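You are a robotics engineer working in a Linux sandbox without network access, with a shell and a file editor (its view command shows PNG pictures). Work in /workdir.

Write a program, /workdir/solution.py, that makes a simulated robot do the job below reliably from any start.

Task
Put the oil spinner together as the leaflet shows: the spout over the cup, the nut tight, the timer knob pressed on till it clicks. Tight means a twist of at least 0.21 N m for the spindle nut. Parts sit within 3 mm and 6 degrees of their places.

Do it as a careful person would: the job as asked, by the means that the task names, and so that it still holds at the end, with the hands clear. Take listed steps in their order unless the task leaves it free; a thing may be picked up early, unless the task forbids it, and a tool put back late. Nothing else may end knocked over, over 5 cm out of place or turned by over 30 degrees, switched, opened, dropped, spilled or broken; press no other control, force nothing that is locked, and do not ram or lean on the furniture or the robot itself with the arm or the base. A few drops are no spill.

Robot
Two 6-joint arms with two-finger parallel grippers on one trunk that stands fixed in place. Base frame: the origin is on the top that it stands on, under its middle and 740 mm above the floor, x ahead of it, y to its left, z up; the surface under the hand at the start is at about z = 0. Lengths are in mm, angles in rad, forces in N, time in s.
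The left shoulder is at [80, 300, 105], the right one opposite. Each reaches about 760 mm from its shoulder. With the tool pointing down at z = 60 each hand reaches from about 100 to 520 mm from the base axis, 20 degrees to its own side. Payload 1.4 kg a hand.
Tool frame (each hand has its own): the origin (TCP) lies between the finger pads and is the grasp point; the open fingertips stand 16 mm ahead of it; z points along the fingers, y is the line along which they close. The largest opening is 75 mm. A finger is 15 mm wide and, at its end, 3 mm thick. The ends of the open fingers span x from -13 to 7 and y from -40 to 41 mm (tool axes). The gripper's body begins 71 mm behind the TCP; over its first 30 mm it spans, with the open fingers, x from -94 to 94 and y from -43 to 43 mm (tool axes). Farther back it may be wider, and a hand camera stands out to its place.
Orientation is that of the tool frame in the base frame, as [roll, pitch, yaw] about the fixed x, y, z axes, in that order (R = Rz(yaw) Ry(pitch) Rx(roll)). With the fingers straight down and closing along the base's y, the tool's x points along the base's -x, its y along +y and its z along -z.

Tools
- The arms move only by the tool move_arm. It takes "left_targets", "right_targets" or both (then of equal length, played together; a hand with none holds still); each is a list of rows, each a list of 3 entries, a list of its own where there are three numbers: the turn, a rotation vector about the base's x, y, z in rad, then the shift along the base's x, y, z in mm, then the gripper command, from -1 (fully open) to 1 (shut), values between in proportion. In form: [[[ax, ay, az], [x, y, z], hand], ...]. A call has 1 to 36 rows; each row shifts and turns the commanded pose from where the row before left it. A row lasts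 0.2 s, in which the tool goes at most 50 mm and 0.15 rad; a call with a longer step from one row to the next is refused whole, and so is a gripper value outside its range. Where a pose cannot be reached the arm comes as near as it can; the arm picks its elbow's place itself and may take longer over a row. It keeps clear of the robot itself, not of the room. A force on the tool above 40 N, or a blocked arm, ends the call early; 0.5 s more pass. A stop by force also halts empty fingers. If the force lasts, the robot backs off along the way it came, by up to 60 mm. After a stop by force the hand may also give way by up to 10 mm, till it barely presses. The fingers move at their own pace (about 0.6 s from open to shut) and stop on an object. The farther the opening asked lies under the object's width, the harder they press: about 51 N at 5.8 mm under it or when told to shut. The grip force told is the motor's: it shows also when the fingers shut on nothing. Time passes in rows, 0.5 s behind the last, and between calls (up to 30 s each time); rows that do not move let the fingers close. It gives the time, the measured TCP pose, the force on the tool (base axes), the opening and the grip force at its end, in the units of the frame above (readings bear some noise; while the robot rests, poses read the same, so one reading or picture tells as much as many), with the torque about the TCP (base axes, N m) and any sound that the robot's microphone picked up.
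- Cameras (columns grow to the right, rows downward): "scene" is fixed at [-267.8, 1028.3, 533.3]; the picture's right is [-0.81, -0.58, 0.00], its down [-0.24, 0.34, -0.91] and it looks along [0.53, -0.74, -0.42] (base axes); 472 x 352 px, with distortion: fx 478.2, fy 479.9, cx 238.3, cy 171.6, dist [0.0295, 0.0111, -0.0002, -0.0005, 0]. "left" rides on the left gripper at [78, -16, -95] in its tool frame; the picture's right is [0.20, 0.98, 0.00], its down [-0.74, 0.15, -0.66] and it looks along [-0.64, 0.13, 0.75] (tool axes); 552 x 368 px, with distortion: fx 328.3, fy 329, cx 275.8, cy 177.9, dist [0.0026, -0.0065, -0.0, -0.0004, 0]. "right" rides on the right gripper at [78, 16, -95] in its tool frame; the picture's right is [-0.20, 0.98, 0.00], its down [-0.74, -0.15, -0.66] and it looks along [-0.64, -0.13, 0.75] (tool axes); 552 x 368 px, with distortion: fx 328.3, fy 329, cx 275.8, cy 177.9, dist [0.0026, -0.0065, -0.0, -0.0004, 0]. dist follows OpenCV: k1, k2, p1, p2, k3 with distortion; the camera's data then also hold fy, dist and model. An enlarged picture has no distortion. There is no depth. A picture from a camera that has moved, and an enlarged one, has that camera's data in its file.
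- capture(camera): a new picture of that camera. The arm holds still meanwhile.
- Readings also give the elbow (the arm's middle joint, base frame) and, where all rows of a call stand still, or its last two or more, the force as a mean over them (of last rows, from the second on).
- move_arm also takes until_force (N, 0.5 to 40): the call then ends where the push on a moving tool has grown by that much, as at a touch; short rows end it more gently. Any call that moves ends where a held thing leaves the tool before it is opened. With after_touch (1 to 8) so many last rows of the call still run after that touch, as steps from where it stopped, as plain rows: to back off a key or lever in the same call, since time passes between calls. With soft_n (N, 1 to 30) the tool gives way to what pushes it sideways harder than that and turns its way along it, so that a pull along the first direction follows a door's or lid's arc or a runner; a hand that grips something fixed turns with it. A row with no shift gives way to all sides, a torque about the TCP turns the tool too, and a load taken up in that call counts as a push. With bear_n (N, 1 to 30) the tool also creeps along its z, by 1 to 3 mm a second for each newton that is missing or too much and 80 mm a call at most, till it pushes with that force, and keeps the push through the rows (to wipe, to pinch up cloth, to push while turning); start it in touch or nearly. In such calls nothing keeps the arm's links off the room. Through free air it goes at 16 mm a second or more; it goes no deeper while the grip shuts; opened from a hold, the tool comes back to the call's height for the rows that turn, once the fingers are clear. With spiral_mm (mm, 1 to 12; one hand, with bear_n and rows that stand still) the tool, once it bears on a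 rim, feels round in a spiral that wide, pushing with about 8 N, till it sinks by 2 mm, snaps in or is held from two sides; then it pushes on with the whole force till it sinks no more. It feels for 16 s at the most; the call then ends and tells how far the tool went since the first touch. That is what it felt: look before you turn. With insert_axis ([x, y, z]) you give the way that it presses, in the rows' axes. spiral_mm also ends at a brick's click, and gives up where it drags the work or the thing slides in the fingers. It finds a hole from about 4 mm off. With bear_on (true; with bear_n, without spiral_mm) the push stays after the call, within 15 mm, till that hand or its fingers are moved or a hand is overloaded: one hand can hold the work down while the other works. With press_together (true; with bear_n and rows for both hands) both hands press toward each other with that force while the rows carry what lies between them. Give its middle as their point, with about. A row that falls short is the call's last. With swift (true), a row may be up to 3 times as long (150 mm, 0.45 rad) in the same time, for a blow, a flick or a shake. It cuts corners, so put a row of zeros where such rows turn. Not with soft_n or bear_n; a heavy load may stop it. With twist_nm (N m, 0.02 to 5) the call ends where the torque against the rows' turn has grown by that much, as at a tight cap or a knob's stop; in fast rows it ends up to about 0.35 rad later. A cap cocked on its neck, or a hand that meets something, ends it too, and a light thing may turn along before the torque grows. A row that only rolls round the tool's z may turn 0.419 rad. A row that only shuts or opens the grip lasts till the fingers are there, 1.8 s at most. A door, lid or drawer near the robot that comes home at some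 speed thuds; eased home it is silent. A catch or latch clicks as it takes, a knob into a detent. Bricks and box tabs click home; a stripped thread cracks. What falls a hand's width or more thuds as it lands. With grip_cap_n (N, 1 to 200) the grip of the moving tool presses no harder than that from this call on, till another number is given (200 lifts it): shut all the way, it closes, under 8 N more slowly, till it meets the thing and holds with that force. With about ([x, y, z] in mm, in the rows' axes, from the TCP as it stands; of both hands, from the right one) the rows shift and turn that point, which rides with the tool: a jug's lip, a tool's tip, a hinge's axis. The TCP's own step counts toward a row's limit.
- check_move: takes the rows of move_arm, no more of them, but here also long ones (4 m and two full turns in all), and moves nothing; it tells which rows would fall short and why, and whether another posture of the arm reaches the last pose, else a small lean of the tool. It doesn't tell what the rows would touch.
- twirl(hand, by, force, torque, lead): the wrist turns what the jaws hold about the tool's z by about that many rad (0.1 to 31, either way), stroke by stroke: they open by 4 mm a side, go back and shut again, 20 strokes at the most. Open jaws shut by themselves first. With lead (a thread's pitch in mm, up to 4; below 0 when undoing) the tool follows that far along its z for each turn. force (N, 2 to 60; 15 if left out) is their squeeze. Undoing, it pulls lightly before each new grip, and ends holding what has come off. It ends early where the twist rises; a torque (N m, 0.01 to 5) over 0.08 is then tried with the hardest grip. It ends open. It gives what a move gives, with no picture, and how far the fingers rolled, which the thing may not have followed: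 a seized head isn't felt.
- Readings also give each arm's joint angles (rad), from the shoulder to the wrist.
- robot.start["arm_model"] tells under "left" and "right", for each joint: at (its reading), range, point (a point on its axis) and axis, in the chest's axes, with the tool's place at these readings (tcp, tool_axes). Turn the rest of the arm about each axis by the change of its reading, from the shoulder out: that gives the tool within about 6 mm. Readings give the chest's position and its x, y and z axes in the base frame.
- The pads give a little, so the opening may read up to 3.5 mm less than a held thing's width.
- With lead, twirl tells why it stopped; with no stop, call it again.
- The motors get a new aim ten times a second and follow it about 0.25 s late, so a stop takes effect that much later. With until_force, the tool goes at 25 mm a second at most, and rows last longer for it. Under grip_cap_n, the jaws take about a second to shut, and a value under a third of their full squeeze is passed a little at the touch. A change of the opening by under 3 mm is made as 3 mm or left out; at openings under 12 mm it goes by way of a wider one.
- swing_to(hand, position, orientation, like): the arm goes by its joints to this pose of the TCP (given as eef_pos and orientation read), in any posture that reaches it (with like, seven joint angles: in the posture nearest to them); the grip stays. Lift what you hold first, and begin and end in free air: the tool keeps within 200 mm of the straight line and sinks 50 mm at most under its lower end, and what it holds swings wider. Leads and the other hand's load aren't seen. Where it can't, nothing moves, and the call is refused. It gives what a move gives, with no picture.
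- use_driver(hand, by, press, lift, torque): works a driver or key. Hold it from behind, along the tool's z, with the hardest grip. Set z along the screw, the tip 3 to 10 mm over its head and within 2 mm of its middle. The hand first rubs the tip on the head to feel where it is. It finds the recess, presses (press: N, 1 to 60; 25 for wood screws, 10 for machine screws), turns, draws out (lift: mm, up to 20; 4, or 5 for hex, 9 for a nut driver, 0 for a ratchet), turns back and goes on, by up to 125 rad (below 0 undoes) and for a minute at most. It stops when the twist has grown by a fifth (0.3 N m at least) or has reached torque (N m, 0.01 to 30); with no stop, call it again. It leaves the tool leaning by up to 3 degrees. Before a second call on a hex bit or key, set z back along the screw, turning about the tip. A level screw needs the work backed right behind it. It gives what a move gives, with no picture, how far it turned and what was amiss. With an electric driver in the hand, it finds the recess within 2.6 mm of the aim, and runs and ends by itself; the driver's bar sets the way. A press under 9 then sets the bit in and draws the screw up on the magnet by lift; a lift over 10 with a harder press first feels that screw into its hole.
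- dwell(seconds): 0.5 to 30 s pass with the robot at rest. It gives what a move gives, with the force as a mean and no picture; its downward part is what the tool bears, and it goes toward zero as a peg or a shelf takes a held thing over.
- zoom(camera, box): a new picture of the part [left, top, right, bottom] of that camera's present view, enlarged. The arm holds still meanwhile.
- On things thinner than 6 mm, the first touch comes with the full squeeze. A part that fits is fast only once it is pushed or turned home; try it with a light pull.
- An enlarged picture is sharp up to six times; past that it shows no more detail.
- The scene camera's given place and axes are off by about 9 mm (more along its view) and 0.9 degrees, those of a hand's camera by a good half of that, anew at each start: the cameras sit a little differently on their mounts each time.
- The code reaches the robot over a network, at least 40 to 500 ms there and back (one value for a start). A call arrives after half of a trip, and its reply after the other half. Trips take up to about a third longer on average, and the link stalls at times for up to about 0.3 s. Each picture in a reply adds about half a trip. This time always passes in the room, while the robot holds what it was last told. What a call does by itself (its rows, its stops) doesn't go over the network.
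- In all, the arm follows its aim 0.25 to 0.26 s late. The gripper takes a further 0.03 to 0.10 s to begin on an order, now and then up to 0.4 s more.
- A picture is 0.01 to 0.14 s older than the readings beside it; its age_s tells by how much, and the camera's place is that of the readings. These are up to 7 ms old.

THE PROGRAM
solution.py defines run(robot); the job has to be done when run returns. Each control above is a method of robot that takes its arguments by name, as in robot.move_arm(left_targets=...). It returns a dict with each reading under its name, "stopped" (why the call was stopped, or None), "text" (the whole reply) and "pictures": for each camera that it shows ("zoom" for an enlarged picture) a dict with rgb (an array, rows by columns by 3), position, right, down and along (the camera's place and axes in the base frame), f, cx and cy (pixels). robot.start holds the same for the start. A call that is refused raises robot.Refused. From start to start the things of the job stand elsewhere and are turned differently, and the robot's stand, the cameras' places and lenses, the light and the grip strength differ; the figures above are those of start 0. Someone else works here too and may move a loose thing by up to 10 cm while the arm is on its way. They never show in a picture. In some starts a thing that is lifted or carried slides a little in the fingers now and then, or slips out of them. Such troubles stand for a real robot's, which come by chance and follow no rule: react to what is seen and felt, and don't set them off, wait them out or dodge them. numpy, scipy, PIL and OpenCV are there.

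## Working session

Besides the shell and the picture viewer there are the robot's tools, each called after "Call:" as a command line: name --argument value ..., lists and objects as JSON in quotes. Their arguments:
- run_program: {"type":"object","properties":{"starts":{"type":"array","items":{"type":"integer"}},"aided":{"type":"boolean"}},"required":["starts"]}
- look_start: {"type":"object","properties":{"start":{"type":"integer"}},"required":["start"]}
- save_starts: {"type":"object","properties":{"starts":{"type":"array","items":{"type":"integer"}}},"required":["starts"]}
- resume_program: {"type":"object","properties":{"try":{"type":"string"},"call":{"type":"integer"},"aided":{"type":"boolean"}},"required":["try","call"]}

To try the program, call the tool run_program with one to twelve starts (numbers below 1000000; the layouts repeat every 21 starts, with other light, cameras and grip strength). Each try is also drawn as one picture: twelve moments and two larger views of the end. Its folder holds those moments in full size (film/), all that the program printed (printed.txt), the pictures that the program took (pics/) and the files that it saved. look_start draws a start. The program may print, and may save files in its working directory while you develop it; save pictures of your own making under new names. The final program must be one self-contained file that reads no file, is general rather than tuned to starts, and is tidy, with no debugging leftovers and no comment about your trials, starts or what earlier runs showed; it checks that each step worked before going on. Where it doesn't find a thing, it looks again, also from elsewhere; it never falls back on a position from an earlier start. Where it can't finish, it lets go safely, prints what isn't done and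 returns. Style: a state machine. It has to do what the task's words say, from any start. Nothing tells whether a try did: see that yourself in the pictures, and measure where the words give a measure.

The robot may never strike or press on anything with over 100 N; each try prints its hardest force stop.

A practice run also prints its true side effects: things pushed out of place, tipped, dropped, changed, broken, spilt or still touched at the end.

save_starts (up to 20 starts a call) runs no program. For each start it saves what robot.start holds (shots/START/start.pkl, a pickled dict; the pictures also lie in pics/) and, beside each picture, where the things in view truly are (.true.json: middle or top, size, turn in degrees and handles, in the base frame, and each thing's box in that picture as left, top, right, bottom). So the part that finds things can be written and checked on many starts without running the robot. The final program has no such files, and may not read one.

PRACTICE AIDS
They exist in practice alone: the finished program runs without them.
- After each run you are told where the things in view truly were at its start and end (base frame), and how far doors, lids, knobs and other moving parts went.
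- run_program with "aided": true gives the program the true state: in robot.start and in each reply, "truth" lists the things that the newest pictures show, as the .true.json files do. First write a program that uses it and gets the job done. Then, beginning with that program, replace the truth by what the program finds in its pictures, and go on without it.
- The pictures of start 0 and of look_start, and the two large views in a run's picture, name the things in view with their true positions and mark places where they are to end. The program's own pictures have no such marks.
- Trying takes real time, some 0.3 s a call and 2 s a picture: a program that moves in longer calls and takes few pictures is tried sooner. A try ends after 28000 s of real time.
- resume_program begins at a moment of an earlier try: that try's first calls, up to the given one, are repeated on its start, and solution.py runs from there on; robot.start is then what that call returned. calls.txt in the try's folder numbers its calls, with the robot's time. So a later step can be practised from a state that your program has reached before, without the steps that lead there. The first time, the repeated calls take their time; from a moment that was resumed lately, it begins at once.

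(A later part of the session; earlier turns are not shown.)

```bash
cd /workdir; cat dev/e_eyes.py dev/e_plan.py
```

```text
# ---------------------------------------------------------------- looking

LYING_TILT = {"base": 0.15, "cup": 2, "drum": 0.7, "seal": 8, "hub": 9, "basket": 3.5, "nut": 3, "lid": 3, "knob": 9}
GOOD_FIT = 0.42
# For a part to count as found: its least candidate score, its least number of edge points, and the least share of
# them that must show on each of its first pieces. Parts that others could be mistaken for come first.
PROOF = {"base": (0.15, 70, (0.4, 0.35)), "drum": (0.3, 80, (0.6, 0.6)), "basket": (0.3, 80, (0.62, 0.62)),
         "lid": (0.35, 60, (0.6, 0, 0.45)), "hub": (0.4, 26, (0.5, 0.3)), "cup": (0.5, 50, (0.5, 0.55)),
         "seal": (0.7, 24, (0.65,)), "nut": (0.35, 22, (0.35, 0, 0.25)), "knob": (0.6, 28, (0.4, 0.45))}


def lying_doubt(name, shift):
    return spread([shift, shift, 0.2 if name == "base" else 4.5], [LYING_TILT[name]] * 2 + [15])


def ring_kernel(inner, outer):
    y, x = np.mgrid[-int(outer) - 1:int(outer) + 2, -int(outer) - 1:int(outer) + 2]
    radius = np.hypot(x, y)
    ring = ramp(radius, inner - 1, inner) * ramp(radius, outer + 1, outer)
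    return (ring / ring.sum()).astype(np.float32), np.arctan2(y, x)


def smear(image, kernel):
    return cv2.filter2D(image.astype(np.float32), -1, kernel.astype(np.float32), borderType=cv2.BORDER_CONSTANT)


class Eyes:
    """Takes pictures with the hand cameras, finds parts in them and updates the world."""

    def __init__(self, robot, world, arms, rng):
        self.robot, self.world, self.arms, self.rng = robot, world, arms, rng
        self.spout_found = False
        self.evidence = dict.fromkeys(SHAPES, 0.0)
        self.blank = {hand: Picture(hand, robot.start["pictures"][hand]) for hand in HANDS}

    def capture(self, hand):
        return Picture(hand, self.robot.capture(camera=hand)["pictures"][hand])

    def zoom(self, hand, points, border=12.0):
        """A picture enlarged round some points of the base frame."""
        whole = self.blank[hand]
        seen = apply(inverse(self.world.camera(hand)), points)
        pixels = np.clip(whole.project(seen), 0, whole.size)
        low, high = pixels.min(0), pixels.max(0)
        scale = whole.focal[0] / max(seen[:, 2].mean(), 60)
        share = np.clip(((high - low + 2 * border * scale) / whole.size).max(), max(0.18, scale / 3.5), 1)
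        if share > 0.9:
            return self.capture(hand)
        corner = np.clip((low + high - share * whole.size) / 2, 0, (1 - share) * whole.size)
        box = [int(value) for value in (*corner, *(corner + share * whole.size))]
        return Picture(hand, self.robot.zoom(camera=hand, box=box)["pictures"]["zoom"])

    def visibility(self, hand, name, solids=None):
        """A test of which points of a part, at some pose in the camera, can be seen."""
        camera = self.world.camera(hand)

        def visible(points, pose):
            own = behind_solids(inverse(pose)[:3, 3], points, solids or SHAPES[name].opaque)
            return ~own & ~self.world.hidden(camera[None, :3, 3], apply(camera @ pose, points), [name])
        return visible

    def open_image(self, picture, pixels):
        """Which pixels the camera's own gripper leaves free."""
        mount = self.world.mount(picture.hand)
        rays = np.concatenate([(pixels - picture.centre) / picture.focal, np.ones(pixels.shape[:-1] + (1,))], -1)
        return picture.contains(pixels) & ~behind_gripper(mount[:3, 3], apply(mount, 500 * rays.reshape(-1, 3)),
                                                          self.world.gap[picture.hand], 1.5).reshape(pixels.shape[:-1])

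    def calibrate_mount(self, picture):
        """Finds the camera's place on the gripper from the open fingertips."""
        guess, covariance = self.world.expect(picture.hand, picture.hand)
        fit = fit_model(picture, guess, covariance, FINGERTIPS, lambda points, _: np.ones(len(points), bool), self.rng)
        if fit and min(fit.share(0), fit.share(1)) > 0.5:
            self.world.update(picture.hand, picture.hand, fit)

    def pieces(self, name):
        return [piece for piece in SHAPES[name].pieces if self.spout_found or piece.points is not SPOUT]

    def track(self, picture, name):
        """Fits a part near where it is believed to be; the fit if it is a good one, else None."""
        guess, covariance = self.world.expect(picture.hand, name)
        fit = fit_model(picture, guess, covariance * 1.5, self.pieces(name), self.visibility(picture.hand, name), self.rng)
        if not fit or fit.lines.count < 16:
            return None
        if fit.quality < GOOD_FIT or fit.surprise > 24:
            if self.world.carrier[name] is None and fit.lines.count >= 1.3 * PROOF[name][1]:
                self.evidence[name] *= 0.3 if self.evidence[name] < 1 else 0.7
            return None
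        self.world.update(picture.hand, name, fit)
        self.evidence[name] = min(self.evidence[name] + fit.quality * min(fit.lines.count / PROOF[name][1], 1), 2.5)
        return fit

    def sure(self, name):
        return self.evidence[name] >= 1

    def track_all(self, picture, skip=()):
        """Tracks the known parts, the spinner and what is on it first; gives the fits of those that were seen."""
        names = sorted(set(self.world.poses) - set(skip), key=lambda name: (
            name != "base", self.world.carrier[name] != "base", -SHAPES[name].radius))
        fits = {name: self.track(picture, name) for name in names}
        return {name: fit for name, fit in fits.items() if fit}

    def look(self, hand, points=None, border=12.0):
        """Takes a picture, enlarged round the points if they are given, and tracks the parts in it."""
        return self.track_all(self.capture(hand) if points is None else self.zoom(hand, points, border))

    def skin(self, name):
        return apply(self.world.pose(name), SHAPES[name].skin)

    def candidates(self, picture, name, count=3):
        """Places, with scores, where the picture laid onto the plane of a part's top shows its circle and colour."""
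        shape, back = SHAPES[name], inverse(self.world.camera(picture.hand))
        cell = 2.5 if shape.radius > 50 else 1.5
        xs, ys = np.arange(-60, 700, cell), np.arange(-560, 560, cell) + inverse(back)[1, 3]
        grid = np.stack([*np.meshgrid(xs, ys), np.full((len(ys), len(xs)), shape.height + 5.0)], -1)
        seen = apply(back, grid.reshape(-1, 3)).reshape(grid.shape)
        pixels = picture.project(seen)
        coarse = np.stack(np.meshgrid(np.arange(0, picture.size[0], 4), np.arange(0, picture.size[1], 4)), -1)
        free = cv2.erode(self.open_image(picture, coarse.astype(float)).astype(np.float32), np.ones((3, 3)))
        valid = (picture.sample(pixels / 4, free) > 0.5) & (seen[..., 2] > 40) & (np.linalg.norm(seen, axis=-1) < 640)
        flat = picture.sample(pixels)
        root_image = cv2.GaussianBlur(np.sqrt(flat + 0.01), (0, 0), 0.7)
        dx, dy = cv2.Sobel(root_image, -1, 1, 0) / 8, cv2.Sobel(root_image, -1, 0, 1) / 8
        weight = valid / ((dx * dx + dy * dy).sum(-1) + 0.012 ** 2)
        radius = shape.radius / cell
        ring, angle = ring_kernel(radius * 0.97 - 0.3, radius * 1.03 + 0.3)
        cover = smear(valid, ring)
        roundness = (smear(weight * (dx * dx - dy * dy).sum(-1), ring * np.cos(2 * angle))
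                     + smear(weight * 2 * (dx * dy).sum(-1), ring * np.sin(2 * angle))) / np.maximum(cover, 0.7)
        match = colour_match(flat, shape.colour) * valid
        if name in ("base", "cup"):
            foot = picture.project(seen - 0.8 * shape.height * back[:3, 2])
            match *= np.maximum(colour_match(picture.sample(foot), shape.colour), picture.sample(foot / 4, free) < 0.5)
        disc = ring_kernel(radius * 0.35, radius * 0.8)[0]
        inside = smear(match, disc) / np.maximum(smear(valid, disc), 0.5)
        score = np.maximum(roundness, 0) * inside
        if shape.colour != "steel":
            around = ring_kernel(radius * 1.2, radius * 1.7)[0]
            score += 0.4 * inside * np.maximum(inside - smear(match, around) / np.maximum(smear(valid, around), 0.1), 0)
        score *= (cover > 0.4) & (grid[..., 0] > 10) & (grid[..., 0] < 650) & (abs(grid[..., 1]) < 760)
        for other in self.world.poses:
            if name not in (other, "base") and self.world.carrier[other] is None and self.evidence[other] > 0.4:
                for x, y, taken, *_ in SHAPES[other].solids:
                    middle = apply(self.world.pose(other), [[x, y, 0]])[0]
                    score *= np.linalg.norm(grid[..., :2] - middle[:2], axis=-1) > 0.8 * (taken + shape.radius) - 10
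        rows, columns = np.nonzero((score == maximum_filter(score, int(1.5 * radius) | 1)) & (score > 0.06))
        order = np.argsort(-score[rows, columns])[:count]
        return [(score[rows[k], columns[k]], grid[rows[k], columns[k]] - shape.height * UP) for k in order]

    def timer_yaw(self, picture, place):
        """The side of the spinner's base on which its blue timer box stands."""
        yaws = np.arange(0, 2 * PI, 5 * DEG)
        box = block(np.linspace(105, 140, 4), np.linspace(-24, 24, 5), (20, 53))
        points = apply(inverse(self.world.camera(picture.hand)) @ frame(place, turn(2, yaws)), box)
        pixels = picture.project(points)
        body = picture.project(apply(inverse(self.world.camera(picture.hand)) @ frame(place), lathe((98, 0), (98, 90))))
        mask = np.ones(picture.rgb.shape[:2], np.float32)
        cv2.fillConvexPoly(mask, cv2.convexHull(body.astype(np.int32)), 0)
        usable = picture.sample(pixels, mask) * self.open_image(picture, pixels)
        blue = (usable * (colour_match(picture.sample(pixels), "blue") - 0.35)).mean(1)
        return yaws[blue.argmax()], blue.max()

    def fit_new(self, picture, name, pose):
        camera = self.world.camera(picture.hand)
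        guess = inverse(camera) @ shifted(pose, -5 * UP * (name == "base"))
        ray = -inverse(guess)[:3, 3]
        doubt = lying_doubt(name, 2.5 + SHAPES[name].radius / 25)
        covariance = np.diag(np.hypot(doubt, spread(0, 2.5 if name == "base" else 0.7)) ** 2)
        covariance[:3, :3] += np.outer(ray, ray) * (0.05 if name == "base" else 0.015) ** 2
        pieces = [piece for piece in SHAPES[name].pieces if piece.points is not SPOUT]
        return fit_model(picture, guess, covariance, pieces, self.visibility(picture.hand, name), self.rng)

    def adopt(self, picture, name, fit):
        pose = self.world.camera(picture.hand) @ fit.pose
        upright = frame([*pose[:2, 3], 0 if name == "base" else 4], turn(2, yaw_of(pose)))
        self.world.put(name, upright, lying_doubt(name, 40))
        self.spout_found &= name != "drum"
        self.world.update(picture.hand, name, fit)

    def spot(self, picture, names):
        """Looks for parts anywhere in a picture; gives (name, score, place) for what deserves another look."""
        hints = []
        for name in (name for name in PROOF if name in names):
            least, count, shares = PROOF[name]
            for score, place in self.candidates(picture, name):
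                yaw, blue = self.timer_yaw(picture, place) if name == "base" else (0, 1)
                fit = self.fit_new(picture, name, frame(place, turn(2, yaw))) if score > least and blue > 0.1 else None
                evidence = min(fit.quality * np.sqrt(score), 0.8) if fit else 0
                if (evidence > self.evidence[name] and fit.surprise < 17 and fit.lines.count >= count
                        and all(fit.share(index) >= share for index, share in enumerate(shares))):
                    self.adopt(picture, name, fit)
                    self.evidence[name] = evidence
                    hints.append((name, 2.0, self.world.position(name)))
                    break
                if score > 0.6 * least and (name == "base" or fit and fit.quality > 0.45):
                    hints.append((name, score, place))
        return hints

    def spot_spout(self, picture, pose):
        """Looks for the spout all round a drum at a pose in the camera; tells whether it was found."""
        yaws = np.arange(0, 360, 0.75) * DEG
        spins = frame(rot=turn(2, yaws))
        along = apply(spins, block(np.linspace(99, 124, 8), [0], [16.8]))
        axis = apply(pose, along)
        across = np.cross(axis[:, -1:] - axis[:, :1], axis)
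        across /= np.linalg.norm(across, axis=-1, keepdims=True)
        colours = [np.sqrt(picture.sample(picture.project(axis + offset * across)) + 0.01) for offset in (-8, -4, 4, 8)]
        sides = [np.linalg.norm(np.median(colours[a] - colours[b], axis=1), axis=-1) for a, b in ((0, 1), (3, 2))]
        visible = self.visibility(picture.hand, "drum", SHAPES["drum"].solids[:1])
        free = visible(along.reshape(-1, 3), pose).reshape(-1, 8) & picture.contains(picture.project(axis), 10)
        score = np.sqrt(sides[0] * sides[1]) * (free.mean(1) > 0.7)
        peaks = np.nonzero((score == maximum_filter1d(score, 15, mode="wrap")) & (score > 0.04))[0]
        fits = [fit_model(picture, pose @ spins[k], np.diag(spread(0.3, [0.1, 0.1, 1]) ** 2), SHAPES["drum"].pieces[3:4],
                          self.visibility(picture.hand, "drum"), self.rng) for k in peaks[np.argsort(-score[peaks])[:4]]]
        fit = max((fit for fit in fits if fit and fit.lines.count >= 14), key=lambda fit: fit.quality, default=None)
        if not fit or fit.quality < 0.55:
            return False
        self.world.poses["drum"] = self.world.poses["drum"] @ frame(rot=turn(2, yaw_of(inverse(pose) @ fit.pose)))
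        self.world.put("drum", self.world.pose("drum"), spread([6, 6, 3], [0.7, 0.7, 3]))
        self.spout_found = True
        self.spout_found = bool(self.track(picture, "drum"))
        return self.spout_found

    def view(self, hand, targets, distances, slopes, worth=None, spotlight=False, apart=None, margin=22.0):
        """Moves a camera to where it sees most of some points; gives which it sees, or None.

        slopes is the range of the view's angle below the level. With spotlight each try aims at
        one of the points, not at their middle. apart is a direction that the view should not share.
        """
        world, arm, rng, count = self.world, self.arms[hand], self.rng, 30000
        worth = np.ones(len(targets)) if worth is None else worth
        aims = targets[rng.choice(len(targets), count, p=worth / worth.sum())] if spotlight else targets.mean(0)
        slope, distance = rng.uniform(*slopes, count) * DEG, rng.uniform(*distances, count)
        sight = turn(2, rng.uniform(-PI, PI, count)) @ turn(1, PI / 2 + slope)
        rot = sight @ turn(2, rng.uniform(-PI, PI, count)) @ turn(0, -rng.uniform(0, 0.3, count))
        cameras = frame(aims - distance[:, None] * sight[..., 2], rot)
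        tools = cameras @ inverse(world.mount(hand))
        joints = solve(hand, tools)
        floor = max(world.unexplored, 40.0)
        keep = np.nonzero((joint_room(joints) > 0.1) & (np.minimum(tools, cameras)[:, 2, 3] > floor + margin + 12))[0][:900]
        if not len(keep):
            return None
        cameras, joints = cameras[keep], joints[keep]
        points = apply(inverse(cameras), targets)
        sees = self.open_image(self.blank[hand], self.blank[hand].project(points) * 1.06 - 0.06 * self.blank[hand].centre)
        sees &= (points[..., 2] > 60) & (np.linalg.norm(points, axis=-1) < 1.35 * distances[1])
        sees &= ~world.hidden(cameras[:, None, :3, 3], targets[None], hands=[OTHER[hand]])
        score = (sees * worth).sum(1) / worth.sum()
        score = score / max(score.max(), 1e-6) - 0.04 * np.linalg.norm(joints - arm.joints, axis=1)
        if apart is not None:
            score -= 0.6 * (sight[keep, :, 2] @ apart) ** 2
        order = [k for k in np.argsort(-score) if sees[k].any()][:300]
        attempts = 0
        for first in range(0, len(order), 50):
            batch = np.array(order[first:first + 50])
            for k in batch[world.clearance(hand, joints[batch], held=arm.held(), floor=floor) > margin]:
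                attempts += 1
                if arm.travel(joints[k]):
                    return sees[k]
                if attempts > 3:
                    return None
        return None

    def search(self, names, cells, worth, pictures):
        """Looks over the table, the likelier cells first, until each of some parts has been seen twice."""
        world, hand, hinted = self.world, None, []
        for _ in range(pictures):
            missing = [name for name in names if not self.sure(name)]
            if not missing:
                break
            split = world.position("base")[1] / 2 if "base" in world.poses else 0.0
            weights = worth @ [name in missing for name in SHAPES]
            shares = {side: weights * ramp(SIDE[side] * (cells[:, 1] - split), -90, 60) + 1e-9 for side in HANDS}
            last, hand = hand, max(HANDS, key=lambda side: shares[side].sum() * (2.2 if side == hand else 1))
            if hand != last:
                self.arms[OTHER[hand]].park()
            few = np.argsort(-shares[hand])[:160]
            far = (350, 500) if "base" in missing else (250, 400)
            sees = self.view(hand, cells[few], far, (45, 90), shares[hand][few], spotlight=True)
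            if sees is None:
                worth[few[:40]] *= 0.5
                continue
            worth[few[sees]] *= 0.12
            picture = self.capture(hand)
            self.calibrate_mount(picture)
            self.track_all(picture)
            for name, score, place in self.spot(picture, [name for name in missing if not self.sure(name)]):
                if score >= 2 or not any(other == name and np.linalg.norm(place - seen) < 45 for other, seen in hinted):
                    hinted.append((name, place))
                    shape = SHAPES[name]
                    ring = place + lathe((shape.footprint + 22, shape.height + 5), (shape.footprint + 22, 10), steps=6)
                    cells = np.vstack([cells, ring])
                    worth = np.vstack([worth, np.outer(np.full(len(ring), score), [other == name for other in SHAPES])])
        return all(self.sure(name) for name in names)

    def find(self, names, pictures):
        """Searches the whole table; round the spinner and near a part's last known place first."""
        world = self.world
        cells = block(np.arange(50, 580, 35), np.arange(-700, 701, 35), [45 if "base" in names else 15])
        worth = np.zeros((len(cells), len(SHAPES)))
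        for index, name in enumerate(SHAPES):
            if name == "base":
                worth[:, index] = np.exp(-0.5 * ((cells[:, :2] - [320, 0]) ** 2 / np.array([110, 190]) ** 2).sum(1))
            elif "base" in world.poses:
                away = np.linalg.norm((cells - world.position("base"))[:, :2] * [0.6, 1], axis=1)
                worth[:, index] = np.exp(-0.5 * ((away - 320) / 150) ** 2) * (away > 100) * 0.25
            if name in world.poses:
                near = np.linalg.norm((cells - world.position(name))[:, :2], axis=1)
                worth[:, index] = 0.1 * worth[:, index] + np.exp(-0.5 * (near / 70) ** 2)
        return self.search(names, cells, worth * [name in names for name in SHAPES], pictures)

    def find_spout(self):
        """Looks round the drum's foot until its spout has been seen."""
        world, worth = self.world, np.ones(36)
        for _ in range(7):
            if self.spout_found:
                break
            middle = world.position("drum")
            points = middle + lathe((108, 17), steps=36)
            hand = HANDS[int(worth @ points[:, 1] / worth.sum() + self.rng.normal(0, 60) < 110)]
            self.arms[OTHER[hand]].park()
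            sees = self.view(hand, points, (230, 380), (22, 70), worth, spotlight=True)
            if sees is not None:
                worth[sees] *= 0.1
                picture = self.zoom(hand, np.vstack([self.skin("drum"), points[sees]]), 20)
                fit = self.track_all(picture).get("drum")
                if fit:
                    self.spot_spout(picture, fit.pose)
        return self.spout_found


# ---------------------------------------------------------------- planning

HEADINGS = np.arange(-180, 180, 6) * DEG
APPROACH = 42.0
LIFT = 40.0
HOVER = 9.0
ENOUGH = 7.0


@dataclass
class Plan:
    """A hand, its pose in the part's frame, and a resting place on the way (None: straight to the seat)."""
    hand: str
    grasp: np.ndarray
    rest: np.ndarray = None
    margin: float = 0.0


def seat_of(name):
    """A part's final pose in the spinner's frame; the drum's spout points to the cup."""
    return frame(SHAPES[name].seat, turn(2, PI))


def open_gap(name, slack):
    return min(SHAPES[name].grip_width + slack + (8 if name == "drum" else 0), FULL_GAP)


def grasps_of(name):
    """Tool poses in a part's frame, and their leans. Along a row they differ only by the part's symmetry."""
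    shape = SHAPES[name]
    if name == "drum":
        lean, side, place = (a.reshape(-1, 1) for a in np.meshgrid(np.arange(40, 76, 5) * DEG, (1, -1), HEADINGS))
        pads = np.stack([shape.radius * np.cos(place), shape.radius * np.sin(place), shape.grip_height + 0 * place], -1)
        return frame(pads, attitude(place + side * (PI / 2 + 0.04), lean)) @ frame(-PAD), lean[:, 0]
    lean, heading = np.meshgrid(np.arange(-55, 76, 5) * DEG, HEADINGS, indexing="ij")
    return frame(shape.grip_height * UP, attitude(heading, lean)) @ frame(-PAD), lean[:, 0]


def longest_run(flags):
    """The start and length of the longest stretch of true flags on a ring."""
    runs = [(np.argmin(np.append(np.roll(flags, -first), False)), first) for first in range(len(flags))]
    return max(runs)[::-1]


def roomiest(margins):
    """The index of a good margin on a ring that also has good neighbours."""
    return np.argmax(margins + gaussian_filter1d(margins.clip(0), 3, mode="wrap") * (margins > margins.max() - 3))


class Planner:
    """Chooses hands, grasps and resting places by the margin (mm) that they leave to obstacles and joint limits."""

    def __init__(self, world):
        self.world = world

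    def margins(self, hand, name, ways, gap, ground):
        """The least margin over several arrays of tool poses."""
        joints = [solve(hand, tools) for tools in ways]
        margin = np.minimum(100 * np.min([joint_room(q) for q in joints], axis=0), 22.0)
        for q in joints:
            fine = margin > 2
            margin[~fine] = 0
            if fine.any():
                free = self.world.clearance(hand, q[fine], gap, None, [name, OTHER[hand]], BOARD, ground - 9)
                margin[fine] = np.minimum(margin[fine], free)
        return margin

    def at_rest(self, hand, name, pose, grasps, own=True):
        """Margins for taking a part from a place, or for setting it down there."""
        tools, gap = pose @ grasps, open_gap(name, 16)
        margin = self.margins(hand, name, [tools, tools @ frame(-APPROACH * UP), shifted(tools, LIFT * UP)], gap,
                              min(pose[2, 3], BOARD))
        if not own:
            return margin
        points, radii = gripper_spheres(gap, self.world.mounts[hand])
        return np.minimum(margin, 3 * solid_distance(apply(grasps[:, 0], points), radii, SHAPES[name].solids)[:, None])

    def at_seat(self, hand, name, grasps):
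        """Margins for lowering a part into its seat."""
        shape = SHAPES[name]
        tools = self.world.pose("base") @ seat_of(name) @ grasps
        rises = np.linspace(shape.fall, shape.entry - shape.seat[2] + HOVER + 8, 3)
        return self.margins(hand, name, [shifted(tools, rise * UP) for rise in rises], open_gap(name, 4), 6)

    def later(self, name, work):
        """Does some planning work in the world as it will be when a part's turn comes."""
        now = self.world.snapshot()
        for earlier in ORDER[:ORDER.index(name)]:
            self.world.put(earlier, self.world.pose("base") @ seat_of(earlier), np.zeros(6), "base")
        result = work()
        self.world.restore(now)
        return result

    def seating_poses(self, hand, name):
        """The turns about its own axis with which the held part can be seated, and their margins."""
        spins = frame(rot=turn(2, np.zeros(1) if name == "drum" else HEADINGS))
        return seat_of(name) @ spins, self.at_seat(hand, name, spins @ inverse(self.world.poses[name]))

    def resting_poses(self, hand, name, rest):
        spins = frame(rot=turn(2, np.zeros(1) if name == "drum" else HEADINGS))
        return rest @ spins, self.at_rest(hand, name, rest, (spins @ inverse(self.world.poses[name]))[None], False)[0]

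    def stroke(self, pose, hands=HANDS, leans=np.arange(20, 66, 5) * DEG):
        """The hand, lean and first and last heading of the longest clockwise sweep round the nut."""
        options = []
        for hand in hands:
            lean, heading = np.meshgrid(leans, HEADINGS, indexing="ij")
            tools = frame(pose[:3, 3] + SHAPES["nut"].grip_height * UP, attitude(heading, lean)) @ frame(-PAD)
            margins = self.margins(hand, "nut", [tools, shifted(tools, 6 * UP)], open_gap("nut", 14), 6)
            for row, margin in zip(leans, margins):
                first, count = longest_run(margin > 6)
                span = min(count - 1, 24) * 6 * DEG
                middle = HEADINGS[first] + (count - 1) * 3 * DEG
                options.append((span - 0.5 * row, hand, row, middle + span / 2, middle - span / 2))
        return max(options)[1:]

    def resting_places(self, name, avoid=()):
        """Free poses where a part can be set down to be taken anew, the likelier ones first."""
        world, shape = self.world, SHAPES[name]
        here = world.position(name)
        places = block(np.arange(130, 480, 25), np.arange(-400, 440, 25), [BOARD / 2])
        places = places[np.argsort(np.hypot(places[:, 0] - 250, places[:, 1] - world.position("base")[1] / 2))]
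        poses = frame(places)
        if name == "drum":
            places = here + block((0, -40), (0, -40, 40), [0])
            poses = frame(places[:, None], turn(2, np.arange(0, 360, 20) * DEG)).reshape(-1, 4, 4)
        skins = apply(poses, shape.skin)
        free = np.min([np.linalg.norm(skins[..., :2] - root(hand)[:2], axis=-1).min(1) - 90 for hand in HANDS], axis=0)
        for other in world.poses:
            if other != name:
                local = apply(inverse(world.pose(other)), skins)
                free = np.minimum(free, solid_distance(local, np.zeros(len(shape.skin)), SHAPES[other].solids))
        for place in avoid:
            free[np.linalg.norm(poses[:, :2, 3] - place[:2], axis=1) < 20] = 0
        poses = poses[free > (12 if name == "drum" else 25)]
        return list(poses[:30] if name == "drum" else poses[:100:4])

    def ledges(self, name):
        """Raised places on the spinner from which the knob can be taken at a steep lean."""
        if name != "knob":
            return []
        corners = [[132, 15, 55], [132, -15, 55], [0, 0, SHAPES["lid"].seat[2] + SHAPES["lid"].height]]
        return [self.world.pose("base") @ frame(place) for place in corners[:2 + (self.world.carrier.get("lid") == "base")]]

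    def plan(self, name, avoid=(), shunned=()):
        """The best way to bring a part nearer to its seat; None if there is none."""
        grasps, leans = grasps_of(name)
        pose = self.world.pose(name)
        liking = -abs(leans / DEG - SHAPES[name].lean) * 0.08
        taking = {hand: self.at_rest(hand, name, pose, grasps) for hand in HANDS}
        seating = self.later(name, lambda: {hand: self.at_seat(hand, name, grasps).max(1) for hand in HANDS})
        for hand, grasp in shunned:
            taking[hand][np.linalg.norm(grasps[..., :3, :3] - grasp[:3, :3], axis=(-1, -2)) < 0.4] -= 4

        def best(leaving, rest):
            options = []
            for hand in HANDS:
                margin = np.minimum(taking[hand].max(1), leaving[hand])
                row = np.argmax(margin + liking * (margin > ENOUGH) - 9 * (margin <= ENOUGH))
                options.append(Plan(hand, grasps[row, roomiest(taking[hand][row])], rest, margin[row]))
            return max(options, key=lambda option: option.margin)

        choice = best(seating, None)
        if choice.margin > ENOUGH:
            return choice
        for rest in self.ledges(name) + self.resting_places(name, avoid):
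            onward = self.later(name, lambda: max(np.minimum(self.at_rest(hand, name, rest, grasps).max(1),
                                                             seating[hand]).max() for hand in HANDS))
            if onward > choice.margin + 1.5:
                option = best({hand: np.minimum(self.at_rest(hand, name, rest, grasps).max(1), 4 + onward)
                               for hand in HANDS}, rest)
                option.margin = min(option.margin, onward) - 1.5
                choice = max(choice, option, key=lambda plan: plan.margin)
            if choice.margin > min(11, max(row.max() for row in seating.values()) - 3):
                break
        return choice if choice.margin > 1.5 else None
```

```bash
cd /workdir; cat dev/f_task.py dev/z_dev.py dev/x.py; cat dev/t12.py dev/t13.py dev/offl.py
```

```text
# ---------------------------------------------------------------- the job

MOST_TROUBLES = 7


class Job:
    """The state machine: each state is a method that gives the next one, or None at the end."""

    def __init__(self, robot):
        self.robot, self.rng = robot, np.random.default_rng(1)
        start = robot.start
        mounts = {}
        for hand in HANDS:
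            shot = start["pictures"][hand]
            axes = Rotation.from_matrix(np.column_stack([shot["right"], shot["down"], shot["along"]])).as_matrix()
            mounts[hand] = inverse(tool_reading(hand, start)) @ frame(shot["position"], axes)
        self.world = World(mounts)
        for hand in HANDS:
            self.world.read(hand, joint_reading(hand, start), start[hand + "_finger_gap"])
        self.arms = {hand: Arm(hand, robot, self.world, self.rng) for hand in HANDS}
        self.eyes = Eyes(robot, self.world, self.arms, self.rng)
        self.planner = Planner(self.world)
        self.to_do = list(ORDER)
        self.troubles = dict.fromkeys(SHAPES, 0)
        self.shunned = {name: [] for name in SHAPES}
        self.part, self.plan, self.goal = "base", None, None
        self.knob_ready = False

    @property
    def arm(self):
        return self.arms[self.plan.hand]

    def run(self):
        state = self.prepare
        for _ in range(250):
            try:
                state = state()
            except (Trouble, self.robot.Refused) as trouble:
                print(f"{self.part}: {trouble}")
                self.troubles[self.part] += 1
                state = self.recover if self.troubles[self.part] < MOST_TROUBLES else None
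            if state is None:
                break
        self.finish()

    # ---- states

    def prepare(self):
        """Lifts both hands straight up out of whatever stands near them, and feels their friction."""
        for hand, arm in self.arms.items():
            self.eyes.calibrate_mount(self.eyes.blank[hand])
            tool = arm.tool
            heading = np.arctan2(-tool[0, 1], tool[1, 1])
            way = ((max(tool[2, 3], 145), 6), (180, 14), (230, 27), (280, 38), (330, 50))
            arm.follow(solve(hand, np.array([frame([*tool[:2, 3], z], attitude(heading, lean * DEG))
                                             for z, lean in way])), 25)
            arm.measure_friction()
        return self.find_spinner

    def find_spinner(self):
        """Finds the spinner and shows it to both cameras from several sides, which calibrates the arms."""
        eyes = self.eyes
        if not eyes.find(["base"], 10):
            raise Trouble("it is not to be seen")
        self.world.unexplored = SHAPES["drum"].height + 12
        for hand in sorted(HANDS, key=lambda hand: self.arms[hand].parked):
            self.arms[OTHER[hand]].park()
            apart = None
            for slopes in ((25, 50), (45, 85)):
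                if eyes.view(hand, eyes.skin("base")[::5], (270, 420), slopes, apart=apart) is not None:
                    apart = self.world.camera(hand)[:3, 2]
                    picture = eyes.capture(hand)
                    eyes.calibrate_mount(picture)
                    eyes.track_all(picture)
        return self.survey

    def survey(self):
        if self.eyes.find(self.to_do, 24):
            self.world.unexplored = 55.0
        return self.choose

    def choose(self):
        """Picks the next part, makes sure where it lies, and plans its way."""
        if not self.to_do:
            return None
        self.part = self.to_do[0]
        if self.part == "drum" and not self.knob_ready:
            # Beside the drum the knob may need a steeper grip than the table allows, so it waits on the timer box.
            plan = self.planner.plan("knob") if self.eyes.sure("knob") and self.troubles["knob"] < 3 else None
            self.knob_ready = plan is None or plan.rest is None
            self.part = "drum" if self.knob_ready else "knob"
        name, eyes = self.part, self.eyes
        if not eyes.find([name], 12):
            raise Trouble("it is not to be seen")
        if name == "drum" and not eyes.find_spout():
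            raise Trouble("its spout is not to be seen")
        self.make_plan()
        before = self.world.pose(name)
        self.arms[OTHER[self.plan.hand]].park()
        self.arm.open()
        size = SHAPES[name].footprint
        if eyes.view(self.plan.hand, eyes.skin(name), (170 + size, 280 + 1.5 * size), (40, 85)) is not None:
            if name not in eyes.look(self.plan.hand):
                self.lose("it is no longer where it lay")
        if np.linalg.norm(to_twist(inverse(before) @ self.world.pose(name)) * [1, 1, 1, 60, 60, 0]) > 5:
            self.make_plan()
            self.arms[OTHER[self.plan.hand]].park()
        return self.fetch

    def fetch(self):
        """Closes in on the part under the camera's eye, grips it and lifts it."""
        name, arm, world, shape = self.part, self.arm, self.world, SHAPES[self.part]
        arm.open(open_gap(name, 16))
        arm.go(world.pose(name) @ self.plan.grasp @ frame(-APPROACH * UP))
        for back in (APPROACH, 14, 0):
            if back < APPROACH:
                arm.settle(world.pose(name) @ self.plan.grasp @ frame(-back * UP), 1.5)
            if name not in self.eyes.look(arm.hand) and back:
                self.lose("it is no longer where it lay")
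        arm.settle(world.pose(name) @ self.plan.grasp, 0.9)
        arm.close(shape.squeeze)
        world.hand_over(name, arm.hand)
        world.loosen(name, spread(2, 3))
        self.check_grip()
        arm.line(shifted(arm.tool, LIFT * UP), 10)
        self.check_grip()
        if name not in self.eyes.look(arm.hand):
            world.loosen(name, spread(5, 8))
            self.eyes.look(arm.hand)
        return self.carry if self.plan.rest is None else self.set_down

    def set_down(self):
        """Puts the part on a resting place, from where it can be taken in a better way."""
        name, arm, world = self.part, self.arm, self.world
        rest = self.plan.rest
        on_spinner = rest[2, 3] > 2 * BOARD
        poses, margins = self.planner.resting_poses(arm.hand, name, rest)
        if margins.max() <= 0:
            raise Trouble("the arm cannot set it down there")
        self.goal = inverse(world.pose("base")) @ poses[roomiest(margins)]
        arm.go(self.tool_for(LIFT))
        self.check_grip()
        if on_spinner:
            self.observe(LIFT / 2)
            self.align(LIFT / 2, 1.2)
        else:
            self.eyes.look(arm.hand)
        arm.settle(self.tool_for(3 if on_spinner else 9), 1.2)
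        self.touch_down(5 if on_spinner else 18)
        self.release(None, 16)
        world.loosen(name, spread(2, 1))
        return self.choose

    def carry(self):
        """Brings the part over its seat and lines it up there."""
        name, arm, world, shape = self.part, self.arm, self.world, SHAPES[self.part]
        poses, margins = self.planner.seating_poses(arm.hand, name)
        if margins.max() <= 0:
            raise Trouble("it cannot be seated as it is held")
        self.goal = poses[roomiest(margins)]
        hover = shape.entry - shape.seat[2] + HOVER
        outward = world.pose("base")[:3, 0] * np.sign(shape.seat[0])
        standoffs = np.array([shifted(self.tool_for(hover + up), out * outward) for up in (0, 8, 20) for out in (0, 15)])
        joints = solve(arm.hand, standoffs)
        free = np.minimum(world.clearance(arm.hand, joints, held=arm.held()), 500 * joint_room(joints))
        arm.go(standoffs[free.argmax()])
        self.check_grip()
        world.loosen(name, spread(1, 1.5))
        self.eyes.look(arm.hand)
        self.observe(hover)
        self.align(hover, 0.7)
        return self.lower

    def lower(self):
        name, arm, shape = self.part, self.arm, SHAPES[self.part]
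        hover = shape.entry - shape.seat[2] + HOVER
        if name == "drum":
            self.descend(32)
            self.align(32, 0.8)
        elif hover > 40:
            self.descend(hover - HOVER - 12)
            self.watch()
        rises = np.arange(0, shape.fall + 1)
        joints = solve(arm.hand, np.array([self.tool_for(rise) for rise in rises]))
        free = self.world.clearance(arm.hand, joints, open_gap(name, 8), ignore=["base"])
        rise = rises[np.argmax(np.append(free[:-1] > 5, True))]
        if rise:
            self.descend(rise)
        else:
            self.descend(8)
            self.touch_down(12)
        self.watch()
        if name == "nut":
            return self.screw
        if name == "knob":
            return self.press
        self.release("base", 8 if shape.fall else 14, hover)
        return self.check

    def screw(self):
        return None

    def press(self):
        return None

    def check(self):
        """Makes sure that the part sits in its place."""
        name, world, eyes = self.part, self.world, self.eyes
        shape = SHAPES[name]
        seat = world.pose("base") @ frame(shape.seat, self.goal[:3, :3])
        world.put(name, seat, spread([2, 2, 4], 2.5), "base")
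        for hand in (OTHER[self.plan.hand], self.plan.hand, OTHER[self.plan.hand]):
            top = apply(seat, lathe((shape.radius, shape.height + 2), steps=12))
            self.arms[OTHER[hand]].park()
            if eyes.view(hand, top, (200 + shape.radius, 340 + shape.radius), (35, 80)) is not None:
                if name in eyes.look(hand, top, 60):
                    break
        else:
            raise Trouble("it is not to be seen in its place")
        miss = to_twist(inverse(inverse(world.pose("base")) @ seat) @ world.poses[name])
        print("CHECK", name, miss * [1, 1, 1, 57, 57, 57])
        self.to_do.remove(name)
        return self.choose

    def recover(self):
        return None

    def finish(self):
        for arm in self.arms.values():
            arm.open()
            arm.withdraw()
            arm.park()
        print("Not done: " + ", ".join(self.to_do) if self.to_do else "The oil spinner is put together.")

    # ---- steps within states

    def make_plan(self):
        self.plan = self.planner.plan(self.part, shunned=self.shunned[self.part])
        if self.plan is None:
            raise Trouble("no arm can bring it to its place")

    def lose(self, why):
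        self.eyes.evidence[self.part] = 0.0
        raise Trouble(why)

    def check_grip(self):
        shape = SHAPES[self.part]
        print("gap", self.arm.gap, self.arm.reply[self.arm.hand + "_gripper_force"])
        if self.part != "drum" and abs(self.arm.gap - shape.grip_width + 1.5) > 6:
            self.lose("it is not in the fingers")

    def tool_for(self, rise):
        """The tool's pose that holds the part at some height over its goal."""
        return self.world.pose("base") @ shifted(self.goal, rise * UP) @ inverse(self.world.poses[self.part])

    def miss(self, rise):
        """How far the part is from that pose, as a twist in the spinner's axes."""
        now, wanted = inverse(self.world.pose("base")) @ self.world.pose(self.part), shifted(self.goal, rise * UP)
        return np.concatenate([now[:3, 3] - wanted[:3, 3], Rotation.from_matrix(now[:3, :3] @ wanted[:3, :3].T).as_rotvec()])

    def work_points(self):
        """Points on the part and on what it is about to meet."""
        shape, base = SHAPES[self.part], self.world.pose("base")
        entry = apply(base @ self.goal, lathe((6, shape.entry - shape.seat[2] - 2), steps=12))
        return np.vstack([self.eyes.skin(self.part)[::2], apply(base @ self.goal, shape.skin[::4]), entry])

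    def observe(self, rise, apart=None):
        """Sends the free hand to watch the work from the side."""
        size = SHAPES[self.part].footprint
        if apart is None:
            apart = self.world.position(self.part) - self.world.camera(self.plan.hand)[:3, 3]
        self.eyes.view(OTHER[self.plan.hand], self.work_points(), (190 + 1.5 * size, 330 + 1.5 * size), (5, 45),
                       apart=apart / np.linalg.norm(apart), margin=30)
        self.watch()

    def watch(self):
        """Looks at the work with both cameras; tells whether the part was seen."""
        seen = self.eyes.look(OTHER[self.plan.hand], self.work_points(), 25)
        return self.part in {**seen, **self.eyes.look(self.plan.hand)}

    def align(self, rise, tolerance):
        """Corrects the held part's pose until the cameras show it straight over its goal."""
        for attempt in range(6):
            self.arm.settle(self.tool_for(rise), 0.7 * tolerance, 12)
            if not self.watch():
                self.world.loosen(self.part, spread(3, 4))
                continue
            miss = self.miss(rise)
            doubt = np.sqrt(np.linalg.eigvalsh(self.world.expect("base", self.part)[1][:2, :2]).max())
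            print("align", miss * [1, 1, 1, 57, 57, 57], f"doubt {doubt:.2f}")
            if doubt > 0.7 and attempt in (0, 2):
                self.observe(rise, self.world.camera(OTHER[self.plan.hand])[:3, 2])
            elif (np.linalg.norm(miss[:2]) < tolerance * (1 + attempt / 5)
                  and np.linalg.norm(miss[3:6 if self.part == "drum" else 5]) < (1.4 + attempt / 4) * tolerance * DEG):
                return
        raise Trouble("it does not line up")

    def descend(self, rise):
        self.arm.line(self.tool_for(rise), 7)
        lag = self.miss(rise)[2]
        print("descend", rise, self.miss(rise) * [1, 1, 1, 57, 57, 57], np.array(self.arm.reply[self.arm.hand + "_contact_force"]))
        if lag > 5:
            raise Trouble("it does not go down")

    def touch_down(self, depth):
        """Lowers the hand in small steps until what it holds is borne from below, by depth at most."""
        arm, start = self.arm, self.arm.tool
        for step in np.arange(2.5, depth + 2.4, 2.5):
            arm.line(shifted(start, -step * UP), 5)
            lag = arm.tool[2, 3] - start[2, 3] + step
            print("touch", step, f"lag {lag:.1f}", self.miss(0) * [1, 1, 1, 57, 57, 57], np.array(self.arm.reply[self.arm.hand + "_contact_force"]))
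            if lag > 2.5:
                return True
        return False

    def release(self, carrier, slack, rise=None):
        name, arm = self.part, self.arm
        above = None if rise is None else self.tool_for(min(rise, 60) if name == "drum" else rise)
        arm.open(open_gap(name, slack))
        self.world.hand_over(name, carrier)
        if above is not None:
            arm.line(above, 12)
        arm.withdraw()


# ======== dev wrapper
import pickle,signal,time,sys,traceback,os
np.set_printoptions(precision=1,suppress=True,linewidth=190)
class Spy:
    def __init__(s,robot):
        s.r=robot;s.start=robot.start;s.Refused=robot.Refused;s.log=[('start',{},robot.start)];s.n=0;s.truth={};s.t=0;s.real=0;s.note(robot.start)
    def note(s,r):
        s.t=r.get('time',s.t)
        for t in r.get('truth',[]): s.truth[t['name'].split()[-1]]=t
    def __getattr__(s,n):
        def f(**k):
            t=time.time();r=getattr(s.r,n)(**k);s.real+=time.time()-t;s.n+=1;s.note(r);s.log.append((n,k,r))
            extra=[l for l in r['text'].split('\n')[0:] if any(w in l for w in ('sound','heard','click','thud','crack','reach','stop'))]
            if r.get('stopped') or extra: print(f'  #{s.n} {n} STOP',r.get('stopped'),extra)
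            return r
        return f
SPY=None;JOB=[None];PICS=[]
def truthpose(t):
    n=t['name'].split()[-1];c=np.array(t['centre'],float);y=t['yaw']*DEG
    if n=='base': return frame([c[0],c[1],0],turn(2,y))@frame([10,0,0])
    c[2]-=t['size'][2]/2
    if n=='drum': return frame(c,turn(2,y+PI))@frame([-19,0,0])
    return frame(c)
def terr(w,name):
    if name not in SPY.truth or name not in w.poses: return ''
    T=truthpose(SPY.truth[name]);P=w.pose(name);e=(P[:3,3]+(P[:3,2]-UP)*SHAPES[name].height/2)-T[:3,3]
    return f'err {e} tilt {tilt_of(P)/DEG:.1f}/{SPY.truth[name]["tilt"]}'+(f' yaw {wrap(yaw_of(P)-yaw_of(T))/DEG:.1f}' if name in('base','drum') else '')
def overlay(pic,fit,col,txt):
    if not hasattr(pic,'im'): pic.im=(pic.rgb**.8*255).astype(np.uint8).copy();pic.k=0;pic.n=SPY.n
    if fit:
        for u,wt in zip(pic.project(apply(fit.pose,fit.lines.points)),fit.weight): cv2.circle(pic.im,tuple(np.int32(u*8)),9,col if wt>.3 else (255,0,0),-1,cv2.LINE_AA,3)
    pic.k+=bool(txt) or pic.k==0;cv2.putText(pic.im,f'#{pic.n}{pic.hand[0]} '+txt,(4,368-16*pic.k+8),0,.5,(255,255,0),1,cv2.LINE_AA)
    cv2.imwrite(f'o{pic.n:03d}{pic.hand[0]}.jpg',pic.im[...,::-1])
_fm=fit_model;LAST=[None]
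def fit_model(*a):
    LAST[0]=_fm(*a);return LAST[0]
def _wrap(cls,name,after):
    f=getattr(cls,name)
    def g(self,*a,**k):
        r=f(self,*a,**k);after(self,r,*a,**k);return r
    setattr(cls,name,g)
def fdesc(f): return 'none' if not f else f'q{f.quality:.2f} s{f.surprise:.0f} n{f.lines.count} '+'/'.join(f'{f.share(i)*10:.0f}' if (f.lines.which==i).any() else '-' for i in range(f.lines.which.max()+1))
def _tr(s,r,pic,name,*a,**k):
    if not LAST[0] or LAST[0].lines.count<16: return overlay(pic,None,0,'')
    if r and s.world.carrier[name] is None and name not in('base',JOB[0].part): return overlay(pic,LAST[0],(255,0,255),'')
    print(f'  #{SPY.n}{pic.hand[0]} {name}',fdesc(LAST[0]),'' if r else 'REJ',terr(s.world,name) if r else '');overlay(pic,LAST[0],(255,0,255) if r else (0,128,255),name+' '+fdesc(LAST[0]))
_wrap(Eyes,'track',_tr)
def _ad(s,r,pic,name,fit): print(f'  #{SPY.n}{pic.hand[0]} NEW {name}',fdesc(fit),s.world.position(name),terr(s.world,name));overlay(pic,fit,(0,255,0),'new '+name+' '+fdesc(fit))
_wrap(Eyes,'adopt',_ad)
_wrap(Eyes,'calibrate_mount',lambda s,r,pic:print('  mount',pic.hand,fdesc(LAST[0]),s.world.state[s.world.slots[pic.hand]][MOUNT]*[1,1,1,57,57,57]) if SPY.n<12 else 0)
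def _pic(s,r,*a,**k): PICS.append((SPY.n,r.hand,s.world.snapshot(),dict(s.world.joints),dict(s.world.gap)))
_wrap(Eyes,'capture',_pic);_wrap(Eyes,'zoom',_pic)
def _state(name):
    f=getattr(Job,name)
    def g(self):
        p=self.plan;print(f'== {name} {self.part} #{SPY.n} t{SPY.t:.0f}'+(f' {p.hand} lean {np.arctan2(-p.grasp[2,0],-p.grasp[2,2])/DEG:.0f} m{p.margin:.0f} rest {None if p.rest is None else p.rest[:3,3]}' if name=='fetch' else ''));return f(self)
    setattr(Job,name,g)
for _n in 'find_spinner survey choose fetch set_down carry lower screw press check recover finish'.split(): _state(_n)
_wrap(Eyes,'spot_spout',lambda s,r,*a:print('  spout',r))
class Watchdog(BaseException): pass
def _alarm(*a): raise Watchdog()
def run(robot):
    global SPY
    signal.signal(signal.SIGALRM,_alarm);signal.alarm(LIMIT);t0=time.time();SPY=Spy(robot);job=None
    so=sys.stdout;sys.stdout=open('log.txt','w',buffering=1)
    try:
        job=JOB[0]=Job(SPY);MAIN(job)
    except BaseException: traceback.print_exc(file=sys.stdout);so.write(traceback.format_exc()[-400:])
    signal.alarm(0)
    msg=f'real {time.time()-t0:.0f}s (robot {SPY.real:.0f}) cpu {time.process_time():.0f} calls {SPY.n} pics {len(PICS)}';print(msg);so.write(msg+'\n')
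    for h in HANDS: print(h,'arm',job.world.state[job.world.slots[h]][:12]/DEG*10)
    sys.stdout=so;print('left to do',job.to_do,{k:v for k,v in job.troubles.items() if v})
    pickle.dump(dict(log=SPY.log,pics=PICS,mounts=job.world.mounts),open('log.pkl','wb'))
LIMIT=900
def MAIN(job): job.run()
LIMIT=900
from off import *
import glob
Z=(0,np.zeros(3))
def fk2(h,q,dl):
    # dl: link errors (upper, fore x, fore z, wrist, tcp xyz)
    q=np.moveaxis(q,-1,0);plane=turn(2,q[0]);sh=root(h)+20*plane[...,0]
    el=sh+(UPPER_ARM+dl[...,0:1])*(plane@turn(1,q[1]))[...,2]
    R=plane@turn(1,q[1]+q[2]-PI/2);wr=el+R@FOREARM+R[...,0]*dl[...,1:2]
    rot=plane@turn(1,q[1]+q[2]+q[3]-PI);mid=wr-(WRIST+dl[...,2:3])*rot[...,2]
    rot=rot@turn(0,q[4])@turn(2,q[5])@TOOL_DOWN
    return frame(mid+rot@WRIST_TO_TCP,rot)
BL={'off':np.full(6,2*DEG),'mnt':spread(6,.6),'root':spread(10,1e-5),'rootr':spread(1e-4,[1.5,1.5,1e-5]),'grav':np.array([0,.1,.15,.4,.5,.5])*DEG*3,'gain':np.full(6,.03),'quad':np.full(6,.02),'link':np.array([4,4,3,0,0,0.]),'tool':spread(3,2),'back':np.full(6,.3*DEG),'sin':np.full(6,1*DEG),'cos':np.full(6,1*DEG),'sin2':np.full(6,1*DEG),'cos2':np.full(6,1*DEG)}
Q0=np.array([0,.4,1.3,.8,0,0])
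def load():
  for f in sorted(glob.glob('/tmp/obs_*.pkl')):
    obs,T,M=pickle.load(open(f,'rb'))
    for h in HANDS:
        O=[o for o in obs if o[0]==h and (o[1]==h or o[1] in T)]
        yield f[9:-4]+h[0],h,O,T,M
def fit(h,O,T,M,use,wander=(0.3,.05),verbose=False):
    names=sorted({o[1] for o in O}-{h});qs=np.unique([o[2] for o in O if o[1]!=h],axis=0)
    sig=np.concatenate([BL[k]*(k in use) for k in BL]+[spread(.4,[.1,.1,.3]) if n=='base' else spread([.5,.5,1.5],[3,3,50]) for n in names]+[spread(*wander)]*len(qs));act=np.nonzero(sig>1e-4)[0]
    pre=[]
    for _,n,q,P,I,v in O:
        ev,V=np.linalg.eigh(I);k=ev>1e-6;pre.append(((V[:,k]*np.sqrt(ev[k])).T,(V[:,k].T@v)/np.sqrt(ev[k])))
    def res(X):
        p=np.zeros((len(X),len(sig)));p[:,act]=X*sig[act];b={k:p[:,6*i:6*i+6] for i,k in enumerate(BL)};o=6*len(BL);r=[];mt=M[h]@from_twist(b['mnt']);cams={}
        for (_,n,q,P,I,v),(L,bb) in zip(O,pre):
            if n==h: pose=inverse(mt)
            else:
                j=int(np.argmin(abs(qs-q).sum(1)))
                if j not in cams:
                    qq=q+b['off']+b['grav']*gravity_torques(h,q,Z)+b['gain']*(q-Q0)+b['quad']*(q-Q0)**2+b['sin']*np.sin(q)+b['cos']*np.cos(q)+b['sin2']*np.sin(2*q)+b['cos2']*np.cos(2*q)
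                    k=o+6*len(names)+6*j
                    cams[j]=frame(root(h))@from_twist(b['root']+b['rootr'])@frame(-root(h))@fk2(h,qq,b['link'])@from_twist(b['tool']+p[:,k:k+6])@mt
                i=names.index(n);TT=T[n][0] if n=='base' else frame(T[n][0][:3,3],T[n][1][:3,:3])
                pose=inverse(cams[j])@TT@from_twist(p[:,o+6*i:o+6*i+6])
            r.append((to_twist(inverse(P)@pose)@L.T-bb)/1.5)
        return np.hstack(r)
    x=np.zeros(len(act))
    for it in range(4):
        R=res(x+1e-5*np.vstack([0*x,np.eye(len(x))]));J=(R[1:]-R[0]).T/1e-5;H=J.T@J+np.eye(len(x));dx=-np.linalg.solve(H,J.T@R[0]+x);r=R[0]+J@dx;x=x+dx
    p=np.zeros(len(sig));p[act]=x*sig[act]
    return r@r+x@x,np.linalg.slogdet(H)[1],{k:p[6*i:6*i+6] for i,k in enumerate(BL)},p[-6*len(qs):].reshape(-1,6),qs
if __name__=='__main__':
    D=list(load())
    for m in sys.argv[1:]:
        use=('off mnt '+m).split();R=[fit(*d[1:],use) for d in D]
        print(f'{m:28s} total {sum(r[0]+r[1] for r in R):.0f} chi',' '.join(f'{r[0]:.0f}' for r in R),flush=True)
from t12 import *
D=list(load())
for n,h,O,T,M in D:
    if n.endswith('8l'): O[:]=[o for o in O if o[1] not in('basket','nut','lid')]
    if n.endswith('10l') or n.endswith('0r'): O[:]=[o for o in O if o[1] not in ('nut',)]
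    c,_,b,wd,qs=fit(h,O,T,M,'off mnt root rootr'.split())
    print(f'{n:14s} chi {c:.0f} n{len(qs)} off',b['off']/DEG,'root',b['root'][:3],b['rootr'][3:5]/DEG,'mnt',b['mnt']*[1,1,1,57,57,57])
for m in ['root','root rootr','root grav','root gain','root rootr grav','root rootr grav gain','root rootr grav sin2 cos2','root rootr grav tool','root rootr grav link','root rootr grav gain quad link tool sin2 cos2']:
  print(f'{m:48s}',[int(sum(sum(fit(*d[1:],('off mnt '+m).split(),wd)[:2]) for d in D)) for wd in ((.3,.05),(.3,.15),(.6,.1),(.6,.25),(1.2,.15))])
from off import *
for f in 'd_motion e_eyes'.split(): exec(open(f+'.py').read())
import glob
sys.path.insert(0,'..');from mont import mont
class FR: pass
def load(d):
    D=pickle.load(open(d+'/log.pkl','rb'));log=D['log'];w=World(D['mounts']);r=FR();r.start=log[0][2]
    e=Eyes(r,w,None,np.random.default_rng(0));truth={}
    for _,_,rep in log:
        for t in rep.get('truth',[]): truth.setdefault(t['name'].split()[-1],t)
    def pics():
        seen=set()
        for n,h,snap,j,g in D['pics']:
            if n in seen: continue
            seen.add(n)
            w.restore(snap);w.joints=dict(j);w.gap=dict(g);p=log[n][2]['pictures'];yield n,Picture(h,p.get('zoom',p.get(h)))
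    return D,w,e,truth,pics
def draw(pic,fit,col,txt=None):
    if not hasattr(pic,'im'): pic.im=(pic.rgb**.8*255).astype(np.uint8).copy()
    if fit:
        P=pic.project(apply(fit.pose,fit.lines.points))
        for u,wt in zip(P,fit.weight): cv2.circle(pic.im,tuple(np.int32(u*8)),9,col if wt>.3 else (255,0,0),-1,cv2.LINE_AA,3)
        if txt: cv2.putText(pic.im,txt,tuple(np.int32(P.mean(0))),0,.45,(255,255,0),1,cv2.LINE_AA)
    return pic.im
def fdesc(f): return 'none' if not f else f'q{f.quality:.2f} s{f.surprise:.0f} n{f.lines.count} '+'/'.join(f'{f.share(i)*10:.0f}' if (f.lines.which==i).any() else '-' for i in range(f.lines.which.max()+1))
```

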